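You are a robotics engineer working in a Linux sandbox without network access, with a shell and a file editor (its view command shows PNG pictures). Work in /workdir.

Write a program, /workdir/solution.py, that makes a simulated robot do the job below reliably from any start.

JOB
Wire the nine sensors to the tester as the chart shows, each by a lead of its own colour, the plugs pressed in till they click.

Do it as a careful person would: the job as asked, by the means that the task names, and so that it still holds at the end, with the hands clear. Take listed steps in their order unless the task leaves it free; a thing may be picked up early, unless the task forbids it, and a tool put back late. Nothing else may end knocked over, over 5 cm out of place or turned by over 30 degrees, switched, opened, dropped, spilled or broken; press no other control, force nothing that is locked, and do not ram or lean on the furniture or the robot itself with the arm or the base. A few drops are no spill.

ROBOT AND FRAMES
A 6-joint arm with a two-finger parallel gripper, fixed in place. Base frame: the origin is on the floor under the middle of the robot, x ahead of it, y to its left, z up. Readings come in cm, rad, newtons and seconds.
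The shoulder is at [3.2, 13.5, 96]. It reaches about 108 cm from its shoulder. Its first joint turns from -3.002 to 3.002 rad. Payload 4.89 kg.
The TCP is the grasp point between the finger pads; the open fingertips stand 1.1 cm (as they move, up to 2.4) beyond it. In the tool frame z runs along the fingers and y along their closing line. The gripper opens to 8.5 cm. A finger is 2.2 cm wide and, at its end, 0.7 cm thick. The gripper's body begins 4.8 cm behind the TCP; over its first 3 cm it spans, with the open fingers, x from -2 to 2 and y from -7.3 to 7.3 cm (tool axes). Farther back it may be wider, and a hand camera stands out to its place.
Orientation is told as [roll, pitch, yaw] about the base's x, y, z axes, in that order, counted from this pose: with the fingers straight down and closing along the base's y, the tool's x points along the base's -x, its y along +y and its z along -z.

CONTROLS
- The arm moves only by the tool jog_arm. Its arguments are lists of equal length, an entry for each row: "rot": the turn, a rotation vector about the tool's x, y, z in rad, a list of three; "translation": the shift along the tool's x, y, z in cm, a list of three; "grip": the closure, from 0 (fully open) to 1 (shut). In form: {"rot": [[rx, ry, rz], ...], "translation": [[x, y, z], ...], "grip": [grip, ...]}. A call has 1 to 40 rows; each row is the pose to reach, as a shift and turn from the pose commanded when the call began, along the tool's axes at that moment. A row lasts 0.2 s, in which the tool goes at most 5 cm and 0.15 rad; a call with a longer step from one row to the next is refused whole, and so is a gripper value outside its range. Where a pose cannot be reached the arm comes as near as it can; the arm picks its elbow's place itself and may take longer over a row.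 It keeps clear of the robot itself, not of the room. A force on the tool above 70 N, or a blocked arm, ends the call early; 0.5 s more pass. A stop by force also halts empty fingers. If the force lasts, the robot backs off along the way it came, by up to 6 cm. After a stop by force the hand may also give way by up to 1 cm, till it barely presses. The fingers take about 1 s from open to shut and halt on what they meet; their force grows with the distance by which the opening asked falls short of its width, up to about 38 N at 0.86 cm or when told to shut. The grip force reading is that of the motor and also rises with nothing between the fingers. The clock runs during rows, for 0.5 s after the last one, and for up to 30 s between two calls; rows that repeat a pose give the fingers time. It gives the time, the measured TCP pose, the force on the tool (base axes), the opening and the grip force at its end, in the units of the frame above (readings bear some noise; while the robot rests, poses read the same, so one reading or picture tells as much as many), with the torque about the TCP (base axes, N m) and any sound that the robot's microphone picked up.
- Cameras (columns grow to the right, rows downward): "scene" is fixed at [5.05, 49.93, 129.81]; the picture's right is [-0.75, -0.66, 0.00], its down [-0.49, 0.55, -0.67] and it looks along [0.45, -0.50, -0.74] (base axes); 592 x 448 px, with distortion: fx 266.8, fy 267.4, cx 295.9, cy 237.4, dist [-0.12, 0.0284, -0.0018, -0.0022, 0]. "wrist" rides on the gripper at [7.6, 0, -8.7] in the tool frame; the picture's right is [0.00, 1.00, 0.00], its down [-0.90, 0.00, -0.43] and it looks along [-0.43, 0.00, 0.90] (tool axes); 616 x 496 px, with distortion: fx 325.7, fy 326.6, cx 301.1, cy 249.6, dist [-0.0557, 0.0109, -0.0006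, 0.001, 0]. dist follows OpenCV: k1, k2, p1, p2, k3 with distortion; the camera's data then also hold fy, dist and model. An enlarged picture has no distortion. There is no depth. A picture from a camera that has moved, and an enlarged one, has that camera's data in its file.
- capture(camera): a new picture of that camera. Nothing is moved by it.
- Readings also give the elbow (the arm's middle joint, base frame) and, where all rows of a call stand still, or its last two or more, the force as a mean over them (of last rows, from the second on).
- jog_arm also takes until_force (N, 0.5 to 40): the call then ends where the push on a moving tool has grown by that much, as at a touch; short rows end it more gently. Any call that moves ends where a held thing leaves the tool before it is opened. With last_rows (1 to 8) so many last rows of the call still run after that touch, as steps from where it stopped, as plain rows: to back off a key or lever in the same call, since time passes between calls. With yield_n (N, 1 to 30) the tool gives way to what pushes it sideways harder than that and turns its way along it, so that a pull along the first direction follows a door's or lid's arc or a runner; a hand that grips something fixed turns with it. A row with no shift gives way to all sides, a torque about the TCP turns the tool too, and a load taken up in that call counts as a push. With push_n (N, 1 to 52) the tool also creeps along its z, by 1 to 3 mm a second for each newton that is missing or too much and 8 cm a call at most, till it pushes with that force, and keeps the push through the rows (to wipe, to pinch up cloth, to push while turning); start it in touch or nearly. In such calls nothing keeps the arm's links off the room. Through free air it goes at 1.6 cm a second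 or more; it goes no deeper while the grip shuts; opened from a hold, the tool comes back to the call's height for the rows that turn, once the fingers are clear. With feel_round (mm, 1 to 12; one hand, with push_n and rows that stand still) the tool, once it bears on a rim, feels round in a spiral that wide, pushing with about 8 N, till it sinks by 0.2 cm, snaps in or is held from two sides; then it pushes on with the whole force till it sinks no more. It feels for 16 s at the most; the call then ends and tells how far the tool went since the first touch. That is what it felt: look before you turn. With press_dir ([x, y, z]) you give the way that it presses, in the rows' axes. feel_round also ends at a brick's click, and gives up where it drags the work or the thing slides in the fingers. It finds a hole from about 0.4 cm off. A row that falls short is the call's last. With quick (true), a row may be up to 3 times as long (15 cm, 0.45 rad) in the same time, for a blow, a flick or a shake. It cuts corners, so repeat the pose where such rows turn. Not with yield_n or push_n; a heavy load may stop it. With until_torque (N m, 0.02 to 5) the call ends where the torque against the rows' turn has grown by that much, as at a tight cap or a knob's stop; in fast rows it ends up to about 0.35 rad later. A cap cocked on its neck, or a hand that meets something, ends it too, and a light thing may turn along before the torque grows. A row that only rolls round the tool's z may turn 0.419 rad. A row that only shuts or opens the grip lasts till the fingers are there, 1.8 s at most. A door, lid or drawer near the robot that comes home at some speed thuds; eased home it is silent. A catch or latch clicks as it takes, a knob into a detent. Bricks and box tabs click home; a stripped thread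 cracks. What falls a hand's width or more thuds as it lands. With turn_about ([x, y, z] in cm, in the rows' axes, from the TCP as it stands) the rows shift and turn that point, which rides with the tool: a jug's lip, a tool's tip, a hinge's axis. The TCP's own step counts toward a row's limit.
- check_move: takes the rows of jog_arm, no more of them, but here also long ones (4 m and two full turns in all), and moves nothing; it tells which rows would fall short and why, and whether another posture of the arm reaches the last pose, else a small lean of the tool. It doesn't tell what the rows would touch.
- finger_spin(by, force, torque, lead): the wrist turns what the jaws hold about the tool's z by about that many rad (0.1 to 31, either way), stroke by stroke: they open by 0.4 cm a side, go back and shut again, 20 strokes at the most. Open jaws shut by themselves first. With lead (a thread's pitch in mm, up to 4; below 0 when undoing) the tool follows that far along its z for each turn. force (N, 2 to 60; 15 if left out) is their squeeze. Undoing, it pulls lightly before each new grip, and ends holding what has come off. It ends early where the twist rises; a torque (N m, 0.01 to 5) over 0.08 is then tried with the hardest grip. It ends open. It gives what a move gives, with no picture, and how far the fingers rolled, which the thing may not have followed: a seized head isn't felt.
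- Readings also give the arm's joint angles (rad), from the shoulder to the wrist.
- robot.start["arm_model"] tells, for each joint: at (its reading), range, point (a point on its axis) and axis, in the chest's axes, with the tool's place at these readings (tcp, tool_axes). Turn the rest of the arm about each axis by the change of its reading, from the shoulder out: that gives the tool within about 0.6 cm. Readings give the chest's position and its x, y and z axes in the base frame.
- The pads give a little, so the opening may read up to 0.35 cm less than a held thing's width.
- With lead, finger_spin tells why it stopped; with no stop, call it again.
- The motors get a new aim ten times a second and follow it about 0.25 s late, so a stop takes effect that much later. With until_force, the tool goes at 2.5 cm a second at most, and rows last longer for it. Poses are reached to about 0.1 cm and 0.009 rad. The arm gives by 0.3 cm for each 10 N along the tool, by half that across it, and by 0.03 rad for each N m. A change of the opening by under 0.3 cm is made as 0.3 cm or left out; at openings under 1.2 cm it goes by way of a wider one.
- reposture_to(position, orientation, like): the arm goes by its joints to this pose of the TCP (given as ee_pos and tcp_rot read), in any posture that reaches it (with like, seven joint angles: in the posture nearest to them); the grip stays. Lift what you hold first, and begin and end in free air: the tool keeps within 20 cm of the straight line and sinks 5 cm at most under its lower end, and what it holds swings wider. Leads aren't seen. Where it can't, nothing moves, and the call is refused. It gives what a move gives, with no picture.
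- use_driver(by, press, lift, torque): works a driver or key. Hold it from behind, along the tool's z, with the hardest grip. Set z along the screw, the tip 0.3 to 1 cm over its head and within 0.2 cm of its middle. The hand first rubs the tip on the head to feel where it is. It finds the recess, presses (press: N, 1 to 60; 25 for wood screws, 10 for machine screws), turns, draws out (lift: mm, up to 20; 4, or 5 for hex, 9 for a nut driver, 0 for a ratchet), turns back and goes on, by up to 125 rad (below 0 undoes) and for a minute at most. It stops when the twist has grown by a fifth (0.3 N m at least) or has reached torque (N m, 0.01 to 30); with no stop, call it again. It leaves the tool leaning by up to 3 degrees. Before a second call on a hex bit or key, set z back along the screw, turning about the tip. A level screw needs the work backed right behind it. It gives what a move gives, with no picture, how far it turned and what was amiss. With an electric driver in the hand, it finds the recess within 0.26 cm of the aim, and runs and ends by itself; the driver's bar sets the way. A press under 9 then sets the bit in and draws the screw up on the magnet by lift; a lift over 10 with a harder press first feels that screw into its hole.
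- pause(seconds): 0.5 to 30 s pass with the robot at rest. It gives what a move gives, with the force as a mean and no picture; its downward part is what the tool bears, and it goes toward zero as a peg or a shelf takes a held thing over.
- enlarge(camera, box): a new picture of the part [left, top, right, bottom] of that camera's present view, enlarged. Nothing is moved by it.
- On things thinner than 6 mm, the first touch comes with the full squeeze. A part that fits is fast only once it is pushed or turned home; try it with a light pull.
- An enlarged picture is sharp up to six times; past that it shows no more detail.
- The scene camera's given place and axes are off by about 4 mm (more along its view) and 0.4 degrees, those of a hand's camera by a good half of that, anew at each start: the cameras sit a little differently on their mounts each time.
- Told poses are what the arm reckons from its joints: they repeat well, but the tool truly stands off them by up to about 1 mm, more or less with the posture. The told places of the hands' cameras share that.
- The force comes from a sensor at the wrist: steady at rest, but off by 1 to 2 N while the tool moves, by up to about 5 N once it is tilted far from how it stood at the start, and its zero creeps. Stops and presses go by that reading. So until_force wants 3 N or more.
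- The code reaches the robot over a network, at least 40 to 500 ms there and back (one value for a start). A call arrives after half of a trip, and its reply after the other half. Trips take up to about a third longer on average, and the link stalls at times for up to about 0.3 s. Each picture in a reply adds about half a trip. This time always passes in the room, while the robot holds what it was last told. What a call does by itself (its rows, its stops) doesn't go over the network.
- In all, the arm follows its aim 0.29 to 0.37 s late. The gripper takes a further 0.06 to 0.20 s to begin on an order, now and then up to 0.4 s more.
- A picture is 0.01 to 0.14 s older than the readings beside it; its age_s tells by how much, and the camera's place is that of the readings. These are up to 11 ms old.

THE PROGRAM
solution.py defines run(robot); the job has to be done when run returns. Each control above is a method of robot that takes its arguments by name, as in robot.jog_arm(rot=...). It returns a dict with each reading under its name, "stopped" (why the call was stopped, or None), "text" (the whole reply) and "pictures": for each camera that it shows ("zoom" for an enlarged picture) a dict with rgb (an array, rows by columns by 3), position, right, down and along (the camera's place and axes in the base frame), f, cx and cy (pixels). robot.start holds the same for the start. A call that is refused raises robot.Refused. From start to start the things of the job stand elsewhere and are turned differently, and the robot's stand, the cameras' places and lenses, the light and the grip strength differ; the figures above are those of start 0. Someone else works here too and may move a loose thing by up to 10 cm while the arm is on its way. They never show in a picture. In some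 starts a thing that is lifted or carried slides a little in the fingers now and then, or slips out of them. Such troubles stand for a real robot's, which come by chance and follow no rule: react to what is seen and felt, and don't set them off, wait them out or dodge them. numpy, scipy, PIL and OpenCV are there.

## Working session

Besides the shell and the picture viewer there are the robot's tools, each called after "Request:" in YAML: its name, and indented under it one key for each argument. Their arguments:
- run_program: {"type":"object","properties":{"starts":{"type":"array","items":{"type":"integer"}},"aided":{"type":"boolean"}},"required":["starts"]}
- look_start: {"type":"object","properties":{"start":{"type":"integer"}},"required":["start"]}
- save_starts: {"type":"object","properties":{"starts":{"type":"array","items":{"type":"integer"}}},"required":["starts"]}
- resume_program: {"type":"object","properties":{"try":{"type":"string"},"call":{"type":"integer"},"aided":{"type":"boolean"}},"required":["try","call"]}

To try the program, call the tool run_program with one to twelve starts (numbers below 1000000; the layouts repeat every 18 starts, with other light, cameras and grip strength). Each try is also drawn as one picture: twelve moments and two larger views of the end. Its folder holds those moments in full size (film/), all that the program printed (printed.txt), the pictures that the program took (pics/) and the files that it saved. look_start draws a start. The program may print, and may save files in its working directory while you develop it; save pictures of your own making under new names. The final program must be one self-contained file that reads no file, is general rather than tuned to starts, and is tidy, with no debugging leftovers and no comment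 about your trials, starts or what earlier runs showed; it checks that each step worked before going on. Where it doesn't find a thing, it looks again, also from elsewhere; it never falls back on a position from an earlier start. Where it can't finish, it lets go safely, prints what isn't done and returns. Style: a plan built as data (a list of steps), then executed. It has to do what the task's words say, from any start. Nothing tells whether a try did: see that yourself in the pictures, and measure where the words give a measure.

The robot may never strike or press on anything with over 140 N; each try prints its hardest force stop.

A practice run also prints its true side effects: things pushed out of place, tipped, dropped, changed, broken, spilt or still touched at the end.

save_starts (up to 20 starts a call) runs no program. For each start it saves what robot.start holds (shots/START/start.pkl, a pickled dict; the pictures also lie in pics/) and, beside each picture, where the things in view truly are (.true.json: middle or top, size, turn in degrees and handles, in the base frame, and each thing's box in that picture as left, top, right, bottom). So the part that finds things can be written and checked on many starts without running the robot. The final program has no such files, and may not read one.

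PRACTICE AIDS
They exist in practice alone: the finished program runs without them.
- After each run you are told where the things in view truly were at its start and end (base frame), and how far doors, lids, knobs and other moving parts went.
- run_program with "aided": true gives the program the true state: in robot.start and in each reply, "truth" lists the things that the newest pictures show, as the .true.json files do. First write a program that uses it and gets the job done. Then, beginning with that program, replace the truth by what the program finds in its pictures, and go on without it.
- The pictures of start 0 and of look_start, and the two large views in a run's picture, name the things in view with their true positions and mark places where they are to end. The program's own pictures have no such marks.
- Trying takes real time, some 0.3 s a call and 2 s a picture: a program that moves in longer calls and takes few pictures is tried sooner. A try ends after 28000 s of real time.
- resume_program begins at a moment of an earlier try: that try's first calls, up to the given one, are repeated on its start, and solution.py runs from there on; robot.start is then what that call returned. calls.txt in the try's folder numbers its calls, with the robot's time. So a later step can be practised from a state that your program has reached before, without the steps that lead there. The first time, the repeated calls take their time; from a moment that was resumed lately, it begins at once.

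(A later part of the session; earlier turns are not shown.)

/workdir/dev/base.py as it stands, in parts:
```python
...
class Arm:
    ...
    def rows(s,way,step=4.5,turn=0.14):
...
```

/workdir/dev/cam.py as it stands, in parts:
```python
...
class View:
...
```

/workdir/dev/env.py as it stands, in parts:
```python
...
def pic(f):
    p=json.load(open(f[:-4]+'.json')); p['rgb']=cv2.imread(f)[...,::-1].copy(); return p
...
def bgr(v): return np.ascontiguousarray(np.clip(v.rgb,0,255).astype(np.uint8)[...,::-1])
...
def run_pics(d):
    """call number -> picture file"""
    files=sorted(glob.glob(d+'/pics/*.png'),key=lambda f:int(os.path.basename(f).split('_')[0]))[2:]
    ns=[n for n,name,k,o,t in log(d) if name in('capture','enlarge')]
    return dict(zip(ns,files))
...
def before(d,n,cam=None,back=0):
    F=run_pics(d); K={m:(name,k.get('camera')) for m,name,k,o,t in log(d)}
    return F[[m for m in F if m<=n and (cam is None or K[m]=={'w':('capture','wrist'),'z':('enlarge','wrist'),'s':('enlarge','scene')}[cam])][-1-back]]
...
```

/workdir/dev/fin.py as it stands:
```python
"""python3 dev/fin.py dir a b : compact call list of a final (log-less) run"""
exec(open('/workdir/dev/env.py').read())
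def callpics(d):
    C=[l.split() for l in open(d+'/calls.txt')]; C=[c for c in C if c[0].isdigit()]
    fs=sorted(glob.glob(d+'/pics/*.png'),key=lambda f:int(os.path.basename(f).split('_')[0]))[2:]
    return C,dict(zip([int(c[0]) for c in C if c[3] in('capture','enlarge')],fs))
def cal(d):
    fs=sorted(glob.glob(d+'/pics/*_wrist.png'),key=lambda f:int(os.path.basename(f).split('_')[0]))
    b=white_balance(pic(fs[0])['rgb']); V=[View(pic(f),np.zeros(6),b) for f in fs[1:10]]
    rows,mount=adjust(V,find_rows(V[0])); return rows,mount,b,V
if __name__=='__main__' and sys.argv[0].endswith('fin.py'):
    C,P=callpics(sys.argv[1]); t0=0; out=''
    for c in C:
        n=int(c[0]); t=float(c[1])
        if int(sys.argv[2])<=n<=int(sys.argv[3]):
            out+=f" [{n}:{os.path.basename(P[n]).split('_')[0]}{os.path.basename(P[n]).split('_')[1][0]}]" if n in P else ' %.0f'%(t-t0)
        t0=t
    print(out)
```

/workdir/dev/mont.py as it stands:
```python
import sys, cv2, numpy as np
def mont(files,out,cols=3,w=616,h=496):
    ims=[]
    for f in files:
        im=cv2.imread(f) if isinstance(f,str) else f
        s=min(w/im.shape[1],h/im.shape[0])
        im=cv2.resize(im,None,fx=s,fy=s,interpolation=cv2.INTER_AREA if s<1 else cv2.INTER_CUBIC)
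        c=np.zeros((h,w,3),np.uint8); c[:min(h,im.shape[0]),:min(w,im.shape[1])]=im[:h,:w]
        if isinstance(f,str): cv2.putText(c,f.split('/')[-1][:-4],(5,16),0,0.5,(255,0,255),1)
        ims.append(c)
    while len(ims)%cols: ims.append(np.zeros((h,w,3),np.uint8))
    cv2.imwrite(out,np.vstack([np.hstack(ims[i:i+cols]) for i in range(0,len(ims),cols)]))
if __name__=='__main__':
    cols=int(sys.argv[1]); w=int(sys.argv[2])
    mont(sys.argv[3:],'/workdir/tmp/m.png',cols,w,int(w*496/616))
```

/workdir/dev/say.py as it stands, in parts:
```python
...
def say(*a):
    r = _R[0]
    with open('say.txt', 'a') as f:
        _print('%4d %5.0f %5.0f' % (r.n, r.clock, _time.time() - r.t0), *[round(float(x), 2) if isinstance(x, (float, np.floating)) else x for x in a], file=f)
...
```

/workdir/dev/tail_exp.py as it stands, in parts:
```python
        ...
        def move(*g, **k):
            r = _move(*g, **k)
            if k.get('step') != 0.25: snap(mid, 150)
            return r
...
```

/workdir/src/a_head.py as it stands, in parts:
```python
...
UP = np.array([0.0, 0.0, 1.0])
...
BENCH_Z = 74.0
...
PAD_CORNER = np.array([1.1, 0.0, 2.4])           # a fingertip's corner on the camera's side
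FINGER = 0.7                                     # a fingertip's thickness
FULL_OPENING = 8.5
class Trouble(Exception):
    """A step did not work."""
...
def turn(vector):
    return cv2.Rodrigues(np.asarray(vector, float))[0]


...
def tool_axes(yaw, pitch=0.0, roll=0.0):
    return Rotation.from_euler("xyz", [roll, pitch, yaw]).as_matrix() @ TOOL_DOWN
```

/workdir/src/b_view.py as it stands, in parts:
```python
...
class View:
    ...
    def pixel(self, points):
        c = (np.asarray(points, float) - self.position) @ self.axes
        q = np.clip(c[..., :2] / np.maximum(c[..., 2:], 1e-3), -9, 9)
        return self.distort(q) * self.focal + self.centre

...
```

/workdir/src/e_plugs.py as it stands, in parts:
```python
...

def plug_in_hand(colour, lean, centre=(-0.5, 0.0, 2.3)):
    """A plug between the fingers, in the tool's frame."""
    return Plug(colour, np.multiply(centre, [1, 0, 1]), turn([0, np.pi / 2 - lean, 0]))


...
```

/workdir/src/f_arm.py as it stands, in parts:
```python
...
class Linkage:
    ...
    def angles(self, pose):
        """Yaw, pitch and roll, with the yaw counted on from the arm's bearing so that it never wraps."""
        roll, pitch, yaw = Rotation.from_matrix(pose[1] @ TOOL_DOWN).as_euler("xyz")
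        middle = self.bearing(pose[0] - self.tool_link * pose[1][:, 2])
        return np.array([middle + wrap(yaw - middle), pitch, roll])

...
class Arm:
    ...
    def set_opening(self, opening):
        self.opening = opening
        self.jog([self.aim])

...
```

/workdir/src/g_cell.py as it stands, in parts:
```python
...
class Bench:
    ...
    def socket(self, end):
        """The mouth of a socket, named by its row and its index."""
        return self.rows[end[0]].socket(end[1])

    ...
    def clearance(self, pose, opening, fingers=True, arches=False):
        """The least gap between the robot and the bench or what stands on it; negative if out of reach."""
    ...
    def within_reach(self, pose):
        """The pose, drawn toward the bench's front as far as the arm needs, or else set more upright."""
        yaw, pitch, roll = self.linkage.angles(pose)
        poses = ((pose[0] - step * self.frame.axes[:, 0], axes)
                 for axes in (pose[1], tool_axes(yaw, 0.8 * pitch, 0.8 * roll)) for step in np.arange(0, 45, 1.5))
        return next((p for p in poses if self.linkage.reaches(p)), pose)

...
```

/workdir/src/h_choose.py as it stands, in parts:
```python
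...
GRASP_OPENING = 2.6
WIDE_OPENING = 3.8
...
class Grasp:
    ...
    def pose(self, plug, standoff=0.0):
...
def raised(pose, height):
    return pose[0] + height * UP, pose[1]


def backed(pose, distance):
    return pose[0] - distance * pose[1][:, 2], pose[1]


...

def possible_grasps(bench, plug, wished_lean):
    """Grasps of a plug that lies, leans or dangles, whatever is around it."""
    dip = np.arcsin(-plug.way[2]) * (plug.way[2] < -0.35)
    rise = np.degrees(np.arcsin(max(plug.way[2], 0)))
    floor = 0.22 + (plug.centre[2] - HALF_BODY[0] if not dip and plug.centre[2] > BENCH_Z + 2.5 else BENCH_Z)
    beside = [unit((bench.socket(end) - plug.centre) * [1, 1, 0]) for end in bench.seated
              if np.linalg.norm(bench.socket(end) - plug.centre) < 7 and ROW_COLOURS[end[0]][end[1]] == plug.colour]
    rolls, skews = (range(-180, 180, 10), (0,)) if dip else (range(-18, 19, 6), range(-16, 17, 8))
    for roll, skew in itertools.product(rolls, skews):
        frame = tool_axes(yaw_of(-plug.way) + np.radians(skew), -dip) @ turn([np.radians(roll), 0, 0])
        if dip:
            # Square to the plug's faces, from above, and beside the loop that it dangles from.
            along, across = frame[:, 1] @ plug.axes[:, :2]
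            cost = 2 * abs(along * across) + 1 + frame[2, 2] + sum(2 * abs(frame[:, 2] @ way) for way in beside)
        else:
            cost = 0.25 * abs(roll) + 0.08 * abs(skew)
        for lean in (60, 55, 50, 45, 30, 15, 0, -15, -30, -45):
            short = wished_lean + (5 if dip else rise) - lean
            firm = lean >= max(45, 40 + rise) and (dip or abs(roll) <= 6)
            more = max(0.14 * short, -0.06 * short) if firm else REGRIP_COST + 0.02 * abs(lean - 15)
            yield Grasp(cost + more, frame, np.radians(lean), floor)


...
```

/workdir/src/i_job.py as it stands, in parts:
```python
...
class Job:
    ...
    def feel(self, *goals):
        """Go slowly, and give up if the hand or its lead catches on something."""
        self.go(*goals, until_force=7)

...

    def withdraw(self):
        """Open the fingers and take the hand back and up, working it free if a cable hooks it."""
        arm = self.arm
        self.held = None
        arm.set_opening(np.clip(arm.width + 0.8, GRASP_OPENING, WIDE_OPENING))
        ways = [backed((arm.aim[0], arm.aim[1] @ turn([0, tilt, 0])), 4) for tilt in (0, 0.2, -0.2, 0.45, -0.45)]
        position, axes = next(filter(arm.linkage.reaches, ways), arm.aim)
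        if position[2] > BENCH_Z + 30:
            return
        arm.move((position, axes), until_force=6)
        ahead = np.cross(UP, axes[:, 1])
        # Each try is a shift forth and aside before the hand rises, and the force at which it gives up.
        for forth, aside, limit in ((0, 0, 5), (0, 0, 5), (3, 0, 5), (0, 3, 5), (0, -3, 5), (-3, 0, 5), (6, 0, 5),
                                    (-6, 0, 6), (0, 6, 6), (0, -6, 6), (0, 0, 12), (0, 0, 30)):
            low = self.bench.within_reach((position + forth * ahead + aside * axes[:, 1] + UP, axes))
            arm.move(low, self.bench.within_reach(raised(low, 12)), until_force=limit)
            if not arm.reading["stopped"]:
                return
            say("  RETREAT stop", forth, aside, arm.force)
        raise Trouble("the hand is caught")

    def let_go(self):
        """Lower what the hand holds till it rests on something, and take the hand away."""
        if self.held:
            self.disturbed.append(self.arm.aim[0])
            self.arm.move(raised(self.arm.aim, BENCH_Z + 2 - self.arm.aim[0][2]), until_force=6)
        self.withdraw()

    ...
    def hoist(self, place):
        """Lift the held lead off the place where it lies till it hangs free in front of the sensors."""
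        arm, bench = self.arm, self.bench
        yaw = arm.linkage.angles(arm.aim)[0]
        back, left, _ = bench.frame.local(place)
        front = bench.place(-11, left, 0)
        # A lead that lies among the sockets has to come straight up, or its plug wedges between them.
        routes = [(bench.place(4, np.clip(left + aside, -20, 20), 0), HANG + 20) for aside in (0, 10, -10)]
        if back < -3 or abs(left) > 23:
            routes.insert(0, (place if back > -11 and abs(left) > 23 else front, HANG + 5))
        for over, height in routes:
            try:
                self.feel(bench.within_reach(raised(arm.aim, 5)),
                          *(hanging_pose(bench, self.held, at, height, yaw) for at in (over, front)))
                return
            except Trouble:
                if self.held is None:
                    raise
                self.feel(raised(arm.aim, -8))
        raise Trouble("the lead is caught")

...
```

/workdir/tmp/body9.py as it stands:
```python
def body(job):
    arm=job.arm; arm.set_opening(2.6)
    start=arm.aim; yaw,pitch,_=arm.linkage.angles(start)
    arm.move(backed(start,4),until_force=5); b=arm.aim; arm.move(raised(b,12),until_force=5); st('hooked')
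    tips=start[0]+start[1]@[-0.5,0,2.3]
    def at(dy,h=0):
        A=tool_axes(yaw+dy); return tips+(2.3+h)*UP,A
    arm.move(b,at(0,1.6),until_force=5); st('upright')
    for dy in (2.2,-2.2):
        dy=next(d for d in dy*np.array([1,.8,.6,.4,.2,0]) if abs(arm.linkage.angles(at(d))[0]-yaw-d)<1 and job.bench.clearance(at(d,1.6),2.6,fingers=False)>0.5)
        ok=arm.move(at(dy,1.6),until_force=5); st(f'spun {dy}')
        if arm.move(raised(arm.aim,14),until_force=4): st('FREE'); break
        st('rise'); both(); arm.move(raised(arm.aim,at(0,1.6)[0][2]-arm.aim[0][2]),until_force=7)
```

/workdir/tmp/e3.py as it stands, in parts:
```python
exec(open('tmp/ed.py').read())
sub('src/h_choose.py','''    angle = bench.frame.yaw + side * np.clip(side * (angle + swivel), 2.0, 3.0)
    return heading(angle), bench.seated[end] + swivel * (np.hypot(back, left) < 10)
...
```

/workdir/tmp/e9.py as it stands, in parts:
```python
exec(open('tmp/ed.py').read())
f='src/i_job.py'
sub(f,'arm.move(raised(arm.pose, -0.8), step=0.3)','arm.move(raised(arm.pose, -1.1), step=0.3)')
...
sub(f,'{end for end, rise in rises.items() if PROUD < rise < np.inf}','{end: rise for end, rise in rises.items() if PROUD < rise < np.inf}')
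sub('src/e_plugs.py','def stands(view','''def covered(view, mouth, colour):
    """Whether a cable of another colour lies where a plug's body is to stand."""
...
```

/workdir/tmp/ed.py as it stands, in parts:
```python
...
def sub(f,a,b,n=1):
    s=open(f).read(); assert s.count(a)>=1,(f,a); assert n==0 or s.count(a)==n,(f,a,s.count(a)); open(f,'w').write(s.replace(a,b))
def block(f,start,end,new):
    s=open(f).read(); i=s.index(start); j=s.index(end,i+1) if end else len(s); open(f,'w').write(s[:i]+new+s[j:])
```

Request:
resume_program:
  try: "033_start119"
  call: 398
  aided: true

```text
start 119: the program ran to its end; ended at 1030 s after 7 calls; force stops 0; side effects: none; picture: runs/044_start119/film.png
truly, at the start (base frame, cm): red lead middle [65.0, 24.3, 74.4]; red plug middle [65.9, 14.9, 74.7], turned -153.0 degrees; red plug middle [69.5, 16.6, 74.7], turned -71.0 degrees; yellow lead middle [65.7, 32.5, 74.3]; yellow plug middle [66.9, 23.2, 74.7], turned 114.0 degrees; yellow plug middle [70.7, 24.5, 74.7], turned -24.0 degrees; blue lead middle [67.8, -40.8, 74.5]; blue plug middle [64.5, -32.0, 74.7], turned -90.0 degrees; blue plug middle [68.0, -31.3, 74.7], turned -79.0 degrees; red lead middle [74.0, 32.4, 74.3]; red plug middle [76.0, 23.2, 74.7], turned -67.0 degrees; red plug middle [79.6, 24.8, 74.7], turned -31.0 degrees; yellow lead middle [75.0, -11.3, 74.3]; yellow plug middle [69.9, -3.8, 74.7], turned -101.0 degrees; yellow plug middle [73.3, -1.7, 74.7], turned 94.0 degrees; blue lead middle [82.3, -41.0, 74.3]
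truly, at the end (base frame, cm): red lead middle [86.8, -1.1, 87.3]; red plug middle [80.5, -9.0, 82.0], turned -105.0 degrees; red plug middle [91.0, 7.0, 82.4], turned -92.0 degrees; yellow lead middle [84.4, -5.1, 85.2]; yellow plug middle [80.5, -13.0, 82.0], turned -106.0 degrees; yellow plug middle [91.0, -1.0, 82.4], turned -177.0 degrees; blue lead middle [74.1, 5.3, 75.8]; blue plug middle [65.9, -2.4, 74.7], turned -23.0 degrees; blue plug middle [65.9, 12.7, 74.7], turned -27.0 degrees; red lead middle [85.2, 14.4, 89.6]; red plug middle [80.5, 15.0, 82.0], turned -90.0 degrees; red plug middle [91.0, 11.0, 82.4], turned 91.0 degrees; yellow lead middle [84.9, 5.0, 82.4]; yellow plug middle [80.5, 11.1, 82.1], turned -75.0 degrees; yellow plug middle [91.0, 3.0, 82.4], turned 62.0 degrees; blue lead middle [76.1, 1.4, 80.9]
```

```bash
cd /workdir; cat runs/04[34]_*/say.txt | cut -c1-140
```

```text
   4  1268    16 hooked [81.27 -7.79 90.1 ] [  0. -42.  -2.] [ 2.   0.4 -3.5] [0.14, -0.04, -0.01] 2.56  row 1:
   6  1272    24 upright [85.6  -8.03 86.64] [-0.  0. -2.] [ 0.1 -0.2 -0.5] [0.08, 0.03, -0.04] 2.6  
   7  1274    28 spun 2.2 [85.52 -8.   86.47] [ 0.  0. 36.] [-1.3 -0.3 -1. ] [0.12, -0.06, -0.06] 2.56  row 7:
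   8  1275    31 rise [85.46 -7.99 86.8 ] [ 0. -0. 36.] [-1.5  0.3 -2.3] [0.09, -0.02, -0.1] 2.56  row 1:
  12  1282    43 spun -2.2 [85.76 -7.96 86.82] [  -0.   -0. -128.] [ 0.9  0.1 -0.1] [0.04, 0.1, -0.02] 2.6  
  13  1288    51 FREE [ 85.79  -7.98 100.82] [  -0.   -0. -128.] [ 1.  -0.1 -0.2] [0.04, 0.13, -0.03] 2.6  
   4  1016    23 hooked [80.47 10.78 88.  ] [ -0. -33. -90.] [ 1.6  1.  -1.6] [-0.17, 0.29, -0.25] 2.56  row 1:
   5  1019    31 upright [80.52  7.27 85.96] [  1.   1. -90.] [0.3 0.2 0.6] [-0.01, 0.05, 0.0] 2.6  
   6  1023    43 spun 2.2 [80.53  7.22 85.95] [ 0. -0. 36.] [-1.3 -0.9  0.7] [0.03, 0.01, -0.04] 2.6  
   7  1030    56 FREE [80.42  7.1  99.95] [ 0. -1. 36.] [0.2 0.  0.3] [0.0, 0.03, -0.02] 2.6  
```

```bash
cd /workdir; python3 - <<'EOF'
exec(open('/workdir/dev/fin.py').read())
d='keep/033_start45'; rows,mount,b,V=cal(d); F=run_pics(d); ims=[]
for n in [n for n in F if 524<n<550 and 'wrist' in F[n]]:
    v=View(pic(F[n]),mount,b); c=v.pixel(rows['sensor'].socket(5)+[4,0,1]); 
    ims.append(cv2.getRectSubPix(bgr(v),(200,160),tuple(map(float,c)))[::-1,::-1].copy())
mont([ims[i] for i in (1,3,5,7,9,11)],'tmp/m.png',3,560,450)
EOF
```

```text
(no output)
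```

View /workdir/tmp/m.png

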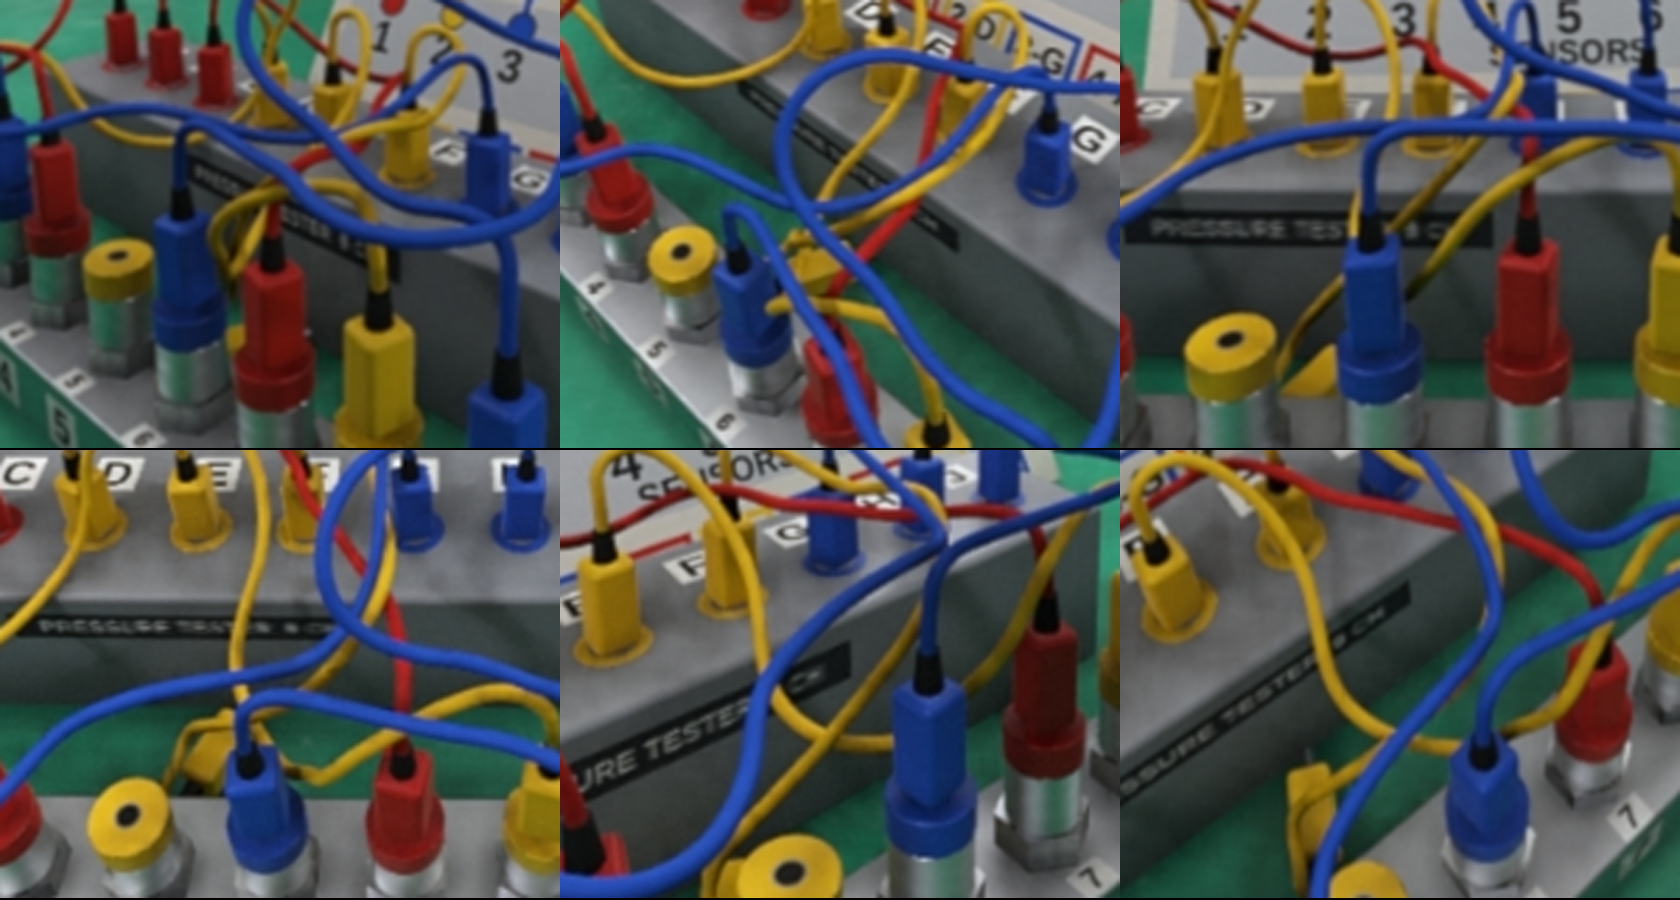

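```bash
cd /workdir && cat > tmp/e10.py <<'EOF'
exec(open('tmp/ed.py').read())
f='src/i_job.py'
block(f,'    def withdraw(self):','    def let_go','''    def work_free(self, start, last_resorts=()):
        """Raise the hand from about a pose, giving slack and trying another way whenever a cable hooks it."""
        arm = self.arm
        ways = list(ways_out(self.bench, start, arm.width))
        for low, limit in [(way, 5) for way in ways] + [(ways[0], limit) for limit in last_resorts]:
            slack = [raised(arm.aim, min(0.0, low[0][2] - arm.aim[0][2]))] * bool(arm.reading["stopped"])
            arm.move(*slack, low, until_force=limit + 1)
            if not arm.reading["stopped"]:
                arm.move(self.bench.within_reach(raised(low, 13)), until_force=limit)
            if not arm.reading["stopped"]:
                return
            say("  RETREAT stop", arm.pose[0], arm.force)
        raise Trouble("the hand is caught")

    def withdraw(self):
        """Open the fingers and take the hand away."""
        arm = self.arm
        self.held = None
        arm.set_opening(np.clip(arm.width + 0.8, GRASP_OPENING, WIDE_OPENING))
        if arm.aim[0][2] < BENCH_Z + 26:
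            self.work_free(arm.aim, (12, 30))

''')
sub(f,'''        for over, height in routes:
''','''        start = raised(arm.aim, -1.3)
        for over, height in routes[:1] + routes:
''')
sub(f,'''                self.feel(raised(arm.aim, -8))
''','''                if arm.aim[0][2] < start[0][2] + 14:
                    self.work_free(start)
                else:
                    self.feel(raised(arm.aim, -8))
''')
sub('src/h_choose.py','def possible_grasps','''def ways_out(bench, pose, opening):
    """The poses from which a hand among cables may try to rise, the likeliest first.

    It backs off; it stands upright and turns on its fingertips, which sheds a cable from a knuckle; it steps aside."""
    tilted = [backed((pose[0], pose[1] @ turn([0, tilt, 0])), 4) for tilt in (0, 0.2, -0.2, 0.45, -0.45)]
    position, axes = next(filter(bench.linkage.reaches, tilted), pose)
    yield position, axes
    yaw, over = bench.linkage.angles(pose)[0], pose[0] + pose[1] @ BETWEEN_PADS + 3.7 * UP
    for spin in (0, 2.2, -2.2, 0):
        turning = ((over, tool_axes(yaw + part)) for part in np.linspace(0, spin, 12))
        yield from list(itertools.takewhile(lambda p: bench.clearance(p, opening, fingers=False) > 0.5, turning))[-1:]
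    for forth, aside in ((0, 0), (0, 3), (0, -3), (-3, 0), (3, 0), (0, 6), (0, -6), (-6, 0), (6, 0)):
        step = bench.within_reach((position + forth * np.cross(UP, axes[:, 1]) + aside * axes[:, 1] + UP, axes))
        if bench.clearance(step, opening, fingers=False) > 0.5:
            yield step


def possible_grasps''')
sub('src/a_head.py','FINGER = 0.7 ','BETWEEN_PADS = np.array([-0.5, 0.0, 2.3])        # where a held plug\'s centre usually is\nFINGER = 0.7 ')
sub('src/e_plugs.py','centre=(-0.5, 0.0, 2.3)','centre=BETWEEN_PADS')
EOF
python3 tmp/e10.py; printf 'def body(job):\n    job.withdraw(); st("end"); both(160)\n' > tmp/body9.py; python3 dev/mkhook.py tmp/body9.py; python3 dev/brief.py runs/033_start{118,35,38,43,70} | grep -E "MISS|badly|==|UNPL" | cut -c1-420
```

```text
== runs/033_start118
[18] 5-F c1C: P60 h60 -.5 * y-150/-125 M<46>(2 -0 t97 d66 r-8) <50>UNPLUGGED h60 -.6 * y143/172 M<71>(2 1 t-97 d70 r-7) P55/c4 h57 y-148 -.4 -.7 H10 S(w0.6 z0.4 F34) S(w0.6 z0.3 F47) h53 -.4 *
[119] 3-G c1: P60 h60 h55 -.5 * y-75/-125 M<147>(16 -3 t28 d25 r-0) P15/c5 h13 RG h72 RG h74 RG h76 !<174>badly_in_the_fingers. M<184>(8 0 t64 d58 r25) P55 h56 y-87/4 h- -.2 *
== runs/033_start35
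[177] 5-F c1: P60 h59 -.5 * y-75/-133 M<205>(23 -2 t-6) P50/c4 <209>MISS [ 0.01 -0.04 1.15] 2.59 <218>PINCH 0.56 [-2.8 2.1 -0. ] P50 h53 y129 -.5 *
== runs/033_start38
[440] 4-A c-1: P60/c4 <444>MISS [-0.01 0.01 1.1 ] 2.6 <453>PINCH 0.56 [ 3.24 5.05 -0. ] P60 <462>MISS [-0.01 -0.05 1.03] 3.8 !<462>hold_of_the_plug.
[468] 4-A c-1: P60/c4 <472>MISS [0.06 0.02 1.12] 2.6 <481>PINCH 0.56 [ 1.89 2.94 -0. ] P60 P60 <492>MISS [ 0.08 -0.04 0.69] 3.8 !<492>hold_of_the_plug.
== runs/033_start43
[395] 9-H c-1: P60/c4 P60/c4 <401>MISS [-0.02 0. 1.1 ] 2.6 <410>PINCH 0.56 [ 0.9 -3.38 -0. ] X<411> !<411>is_in_the_way.
[417] 9-H c-1: P60/c4 <421>MISS [ 0.06 -0.06 1.17] 2.6 <430>PINCH 0.56 [-1.48 5.81 0. ] P60/c2 h60 -.4 -.9 H9 S(w0.4 z0.4 F37) S(w0.4 z0.4 F55) h68 -.5 * y75/125 M<487>(20 -4 t-17) P50/c3 h50 y-2/3 -.5 * R R R R R R R R R R R R !<519>the_hand_is_caught. R R R R R R
[533] 6-J c1: P45/c10 <537>MISS [-0.04 -0.14 1.17] 2.56 !<537>hold_of_the_plug.
== runs/033_start70
[124] 7-C c-1: P60 h60 -.3 * y90/125 M<152>(18 -3 t17 d14 r-23) P0/c5 h15 RG h-6 RG !<173>badly_in_the_fingers. M<183>(9 2 t58 d34 r-4) P55 h54 y-11/4 -.6 *
```

Request:
resume_program:
  try: "033_start45"
  call: 459
  aided: true

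```text
start 45: the program ran to its end; ended at 1338 s after 8 calls; force stops 0; side effects: none; picture: runs/045_start45/film.png
truly, at the start (base frame, cm): red lead middle [63.5, 19.4, 74.3]; red plug middle [62.9, 9.8, 74.7], turned 69.0 degrees; red plug middle [66.3, 11.9, 74.7], turned -119.0 degrees; yellow lead middle [60.6, 34.3, 74.3]; yellow plug middle [57.9, 25.2, 74.7], turned -107.0 degrees; yellow plug middle [61.9, 24.9, 74.7], turned 174.0 degrees; blue lead middle [67.7, -29.3, 74.6]; blue plug middle [63.4, -22.2, 74.7], turned -117.0 degrees; blue plug middle [67.2, -21.0, 74.7], turned -31.0 degrees; red lead middle [78.0, 34.4, 74.3]; red plug middle [78.0, 25.0, 74.7], turned -79.0 degrees; red plug middle [81.9, 25.8, 74.7], turned -43.0 degrees; yellow lead middle [66.4, -18.3, 75.0]; yellow plug middle [62.5, -14.3, 74.7], turned 179.0 degrees; yellow plug middle [66.4, -13.6, 74.7], turned -145.0 degrees; blue lead middle [76.8, -44.1, 74.3]
truly, at the end (base frame, cm): red lead middle [83.9, -7.4, 86.1]; red plug middle [75.5, -14.0, 82.0], turned -104.0 degrees; red plug middle [86.0, 2.0, 82.4], turned -147.0 degrees; yellow lead middle [79.8, -10.8, 84.5]; yellow plug middle [75.5, -18.0, 82.0], turned -105.0 degrees; yellow plug middle [86.0, -6.0, 82.5], turned -177.0 degrees; blue lead middle [77.8, -7.7, 86.6]; blue plug middle [75.5, 2.0, 82.1], turned -90.0 degrees; blue plug middle [86.0, -14.0, 82.5], turned 102.0 degrees; red lead middle [80.2, 6.5, 86.3]; red plug middle [86.0, 6.0, 82.5], turned 175.0 degrees; red plug middle [75.5, 10.1, 82.1], turned 106.0 degrees; yellow lead middle [82.2, -0.3, 84.7]; yellow plug middle [75.5, 6.1, 82.1], turned -150.0 degrees; yellow plug middle [86.0, -2.0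, 82.4], turned 60.0 degrees; blue lead middle [79.9, -19.3, 90.7]
```

Request:
resume_program:
  try: "033_start32"
  call: 459
  aided: true

```text
start 32: the program ran to its end; ended at 1175 s after 8 calls; force stops 0; side effects: none; picture: runs/046_start32/film.png
truly, at the start (base frame, cm): red lead middle [53.4, 19.0, 74.3]; red plug middle [48.9, 10.5, 74.7], turned 73.0 degrees; red plug middle [52.8, 9.8, 74.7], turned 6.0 degrees; yellow lead middle [48.0, 33.6, 74.3]; yellow plug middle [48.2, 24.2, 74.7], turned -78.0 degrees; yellow plug middle [52.1, 25.1, 74.7], turned -109.0 degrees; blue lead middle [51.7, -41.6, 74.3]; blue plug middle [49.4, -32.4, 74.7], turned -59.0 degrees; blue plug middle [53.4, -32.3, 74.7], turned 12.0 degrees; red lead middle [72.9, 30.7, 74.5]; red plug middle [66.0, 24.5, 74.7], turned -46.0 degrees; red plug middle [69.4, 21.8, 74.7], turned -17.0 degrees; yellow lead middle [55.8, -7.4, 74.3]; yellow plug middle [55.0, 2.1, 74.7], turned -94.0 degrees; yellow plug middle [58.9, 1.6, 74.7], turned -29.0 degrees; blue lead middle [70.3, -41.1, 74.3]
truly, at the end (base frame, cm): red lead middle [71.2, -6.5, 89.4]; red plug middle [65.6, -14.0, 82.1], turned -104.0 degrees; red plug middle [76.0, 1.9, 82.5], turned -122.0 degrees; yellow lead middle [69.0, -11.5, 86.9]; yellow plug middle [76.0, -10.0, 82.4], turned -42.0 degrees; yellow plug middle [65.5, -6.0, 82.0], turned 106.0 degrees; blue lead middle [68.4, -8.0, 87.6]; blue plug middle [65.5, 2.0, 82.0], turned -89.0 degrees; blue plug middle [76.0, -14.0, 82.4], turned 125.0 degrees; red lead middle [70.3, 11.2, 89.5]; red plug middle [65.5, 9.9, 82.0], turned -89.0 degrees; red plug middle [76.0, 6.0, 82.4], turned 31.0 degrees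; yellow lead middle [69.3, -1.7, 85.6]; yellow plug middle [65.5, 6.0, 82.1], turned -74.0 degrees; yellow plug middle [76.0, -2.0, 82.4], turned 145.0 degrees; blue lead middle [70.5, -23.3, 89.1]
```

Request:
resume_program:
  try: "033_start43"
  call: 505
  aided: true

```text
start 43: the program ran to its end; ended at 1289 s after 12 calls; force stops 0; side effects: none; picture: runs/047_start43/film.png
truly, at the start (base frame, cm): red lead middle [58.6, 30.0, 74.3]; red plug middle [58.7, 20.6, 74.7], turned -78.0 degrees; red plug middle [62.6, 21.5, 74.7], turned -42.0 degrees; yellow lead middle [69.7, 37.4, 74.3]; yellow plug middle [66.9, 28.4, 74.7], turned -97.0 degrees; yellow plug middle [70.9, 28.0, 74.7], turned -60.0 degrees; blue lead middle [57.1, -21.3, 74.3]; blue plug middle [59.2, -12.0, 74.7], turned -23.0 degrees; blue plug middle [62.8, -13.7, 74.7], turned 9.0 degrees; red lead middle [82.8, 42.9, 74.3]; red plug middle [77.6, 34.7, 74.7], turned 108.0 degrees; red plug middle [81.8, 33.7, 74.7], turned -142.0 degrees; yellow lead middle [63.6, -6.1, 74.3]; yellow plug middle [63.8, 3.5, 74.7], turned -81.0 degrees; yellow plug middle [67.5, 1.8, 74.7], turned -69.0 degrees; blue lead middle [81.6, -35.1, 74.7]
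truly, at the end (base frame, cm): red lead middle [78.8, 5.7, 87.4]; red plug middle [75.5, -4.0, 82.0], turned -91.0 degrees; red plug middle [86.0, 12.0, 82.4], turned 71.0 degrees; yellow lead middle [83.2, 15.4, 84.1]; yellow plug middle [75.5, 16.0, 82.0], turned -105.0 degrees; yellow plug middle [86.0, 8.0, 82.4], turned -104.0 degrees; blue lead middle [78.4, 2.7, 88.5]; blue plug middle [75.5, 12.0, 82.1], turned -90.0 degrees; blue plug middle [86.0, -4.0, 82.4], turned 108.0 degrees; red lead middle [79.1, 16.1, 88.0]; red plug middle [75.5, 8.0, 82.0], turned -102.0 degrees; red plug middle [86.0, 20.0, 82.4], turned 86.0 degrees; yellow lead middle [80.6, -0.7, 82.6]; yellow plug middle [86.0, 4.0, 82.5], turned -19.0 degrees; yellow plug middle [75.5, -8.1, 82.1], turned 74.0 degrees; blue lead middle [70.1, -17.8, 75.5]
```

```bash
cd /workdir; cat runs/04[567]_*/say.txt | cut -c1-140
```

```text
   3  1327    16   RETREAT stop [75.03 -7.32 84.26] [-0.1 -1.2 -2.9]
   6  1336    34 end [75.42 -9.61 99.08] [ -0.  -0. -84.] [-0.5  0.7 -0.2] [-0.09, -0.11, -0.01] 2.61  
   4  1166    29   RETREAT stop [65.36 -5.93 87.96] [-1.4  0.3 -1.6]
   6  1175    51 end [65.51 -2.32 98.71] [-0.  0. 90.] [0.1 0.  1.1] [0.0, 0.02, 0.03] 2.59  
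   4  1268    17   RETREAT stop [81.25 -7.85 90.17] [ 2.3  1.2 -4.4]
   7  1274    28   RETREAT stop [85.57 -7.92 87.63] [-0.8  0.4 -1.9]
   8  1277    34   RETREAT stop [85.6  -7.95 86.34] [-1.2 -0.1 -1.9]
  10  1288    52 end [85.79 -7.95 99.58] [  -0.   -0. -128.] [ 0.6 -0.5 -0.7] [0.1, 0.07, -0.03] 2.6  
```

```bash
cd /workdir; python3 - <<'EOF'
exec(open('/workdir/dev/env.py').read())
a,b='keep/033_start38','keep/033_start43'
mont([before(a,444,'z'),before(a,462,'z'),before(a,463,'s'),before(a,492,'z'),before(b,401,'z'),before(b,412,'s'),before(b,421,'z'),before(b,537,'z')],'tmp/m.png',4,440,354)
EOF
```

```text
(no output)
```

View /workdir/tmp/m.png

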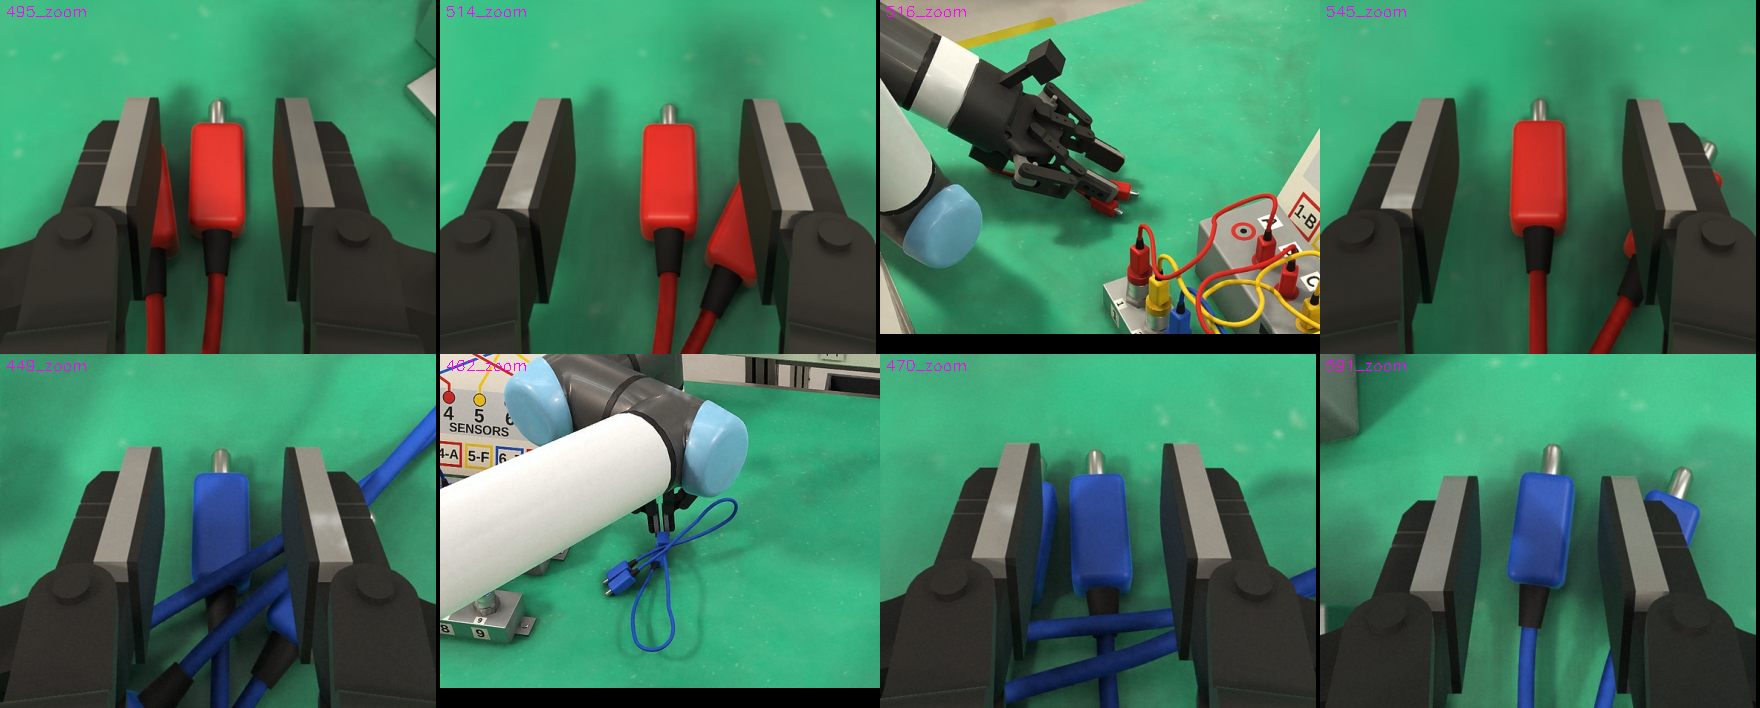

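```bash
cd /workdir && ls && wc -l src/* && ls runs | tail -20 && ls keep
```

```text
__pycache__
bak
dev
keep
pics
runs
shots
solution.py
src
start0
tmp
   80 src/a_head.py
  112 src/b_view.py
  121 src/c_rack.py
   65 src/d_chart.py
  318 src/e_plugs.py
  146 src/f_arm.py
  203 src/g_cell.py
  269 src/h_choose.py
  615 src/i_job.py
   22 src/j_run.py
 1951 total
033_start32
033_start35
033_start38
033_start43
033_start45
033_start70
034_start119
035_start32
036_start45
037_start43
038_start43
039_start45
040_start43
041_start32
042_start119
043_start43
044_start119
045_start45
046_start32
047_start43
024_start24
024_start30
024_start33
024_start34
025_start109
025_start111
025_start118
025_start119
027_start119
028_start119
029_start119
030_start119
033_start118
033_start119
033_start32
033_start35
033_start38
033_start43
033_start45
033_start70
034_start119
035_start32
036_start45
037_start43
```

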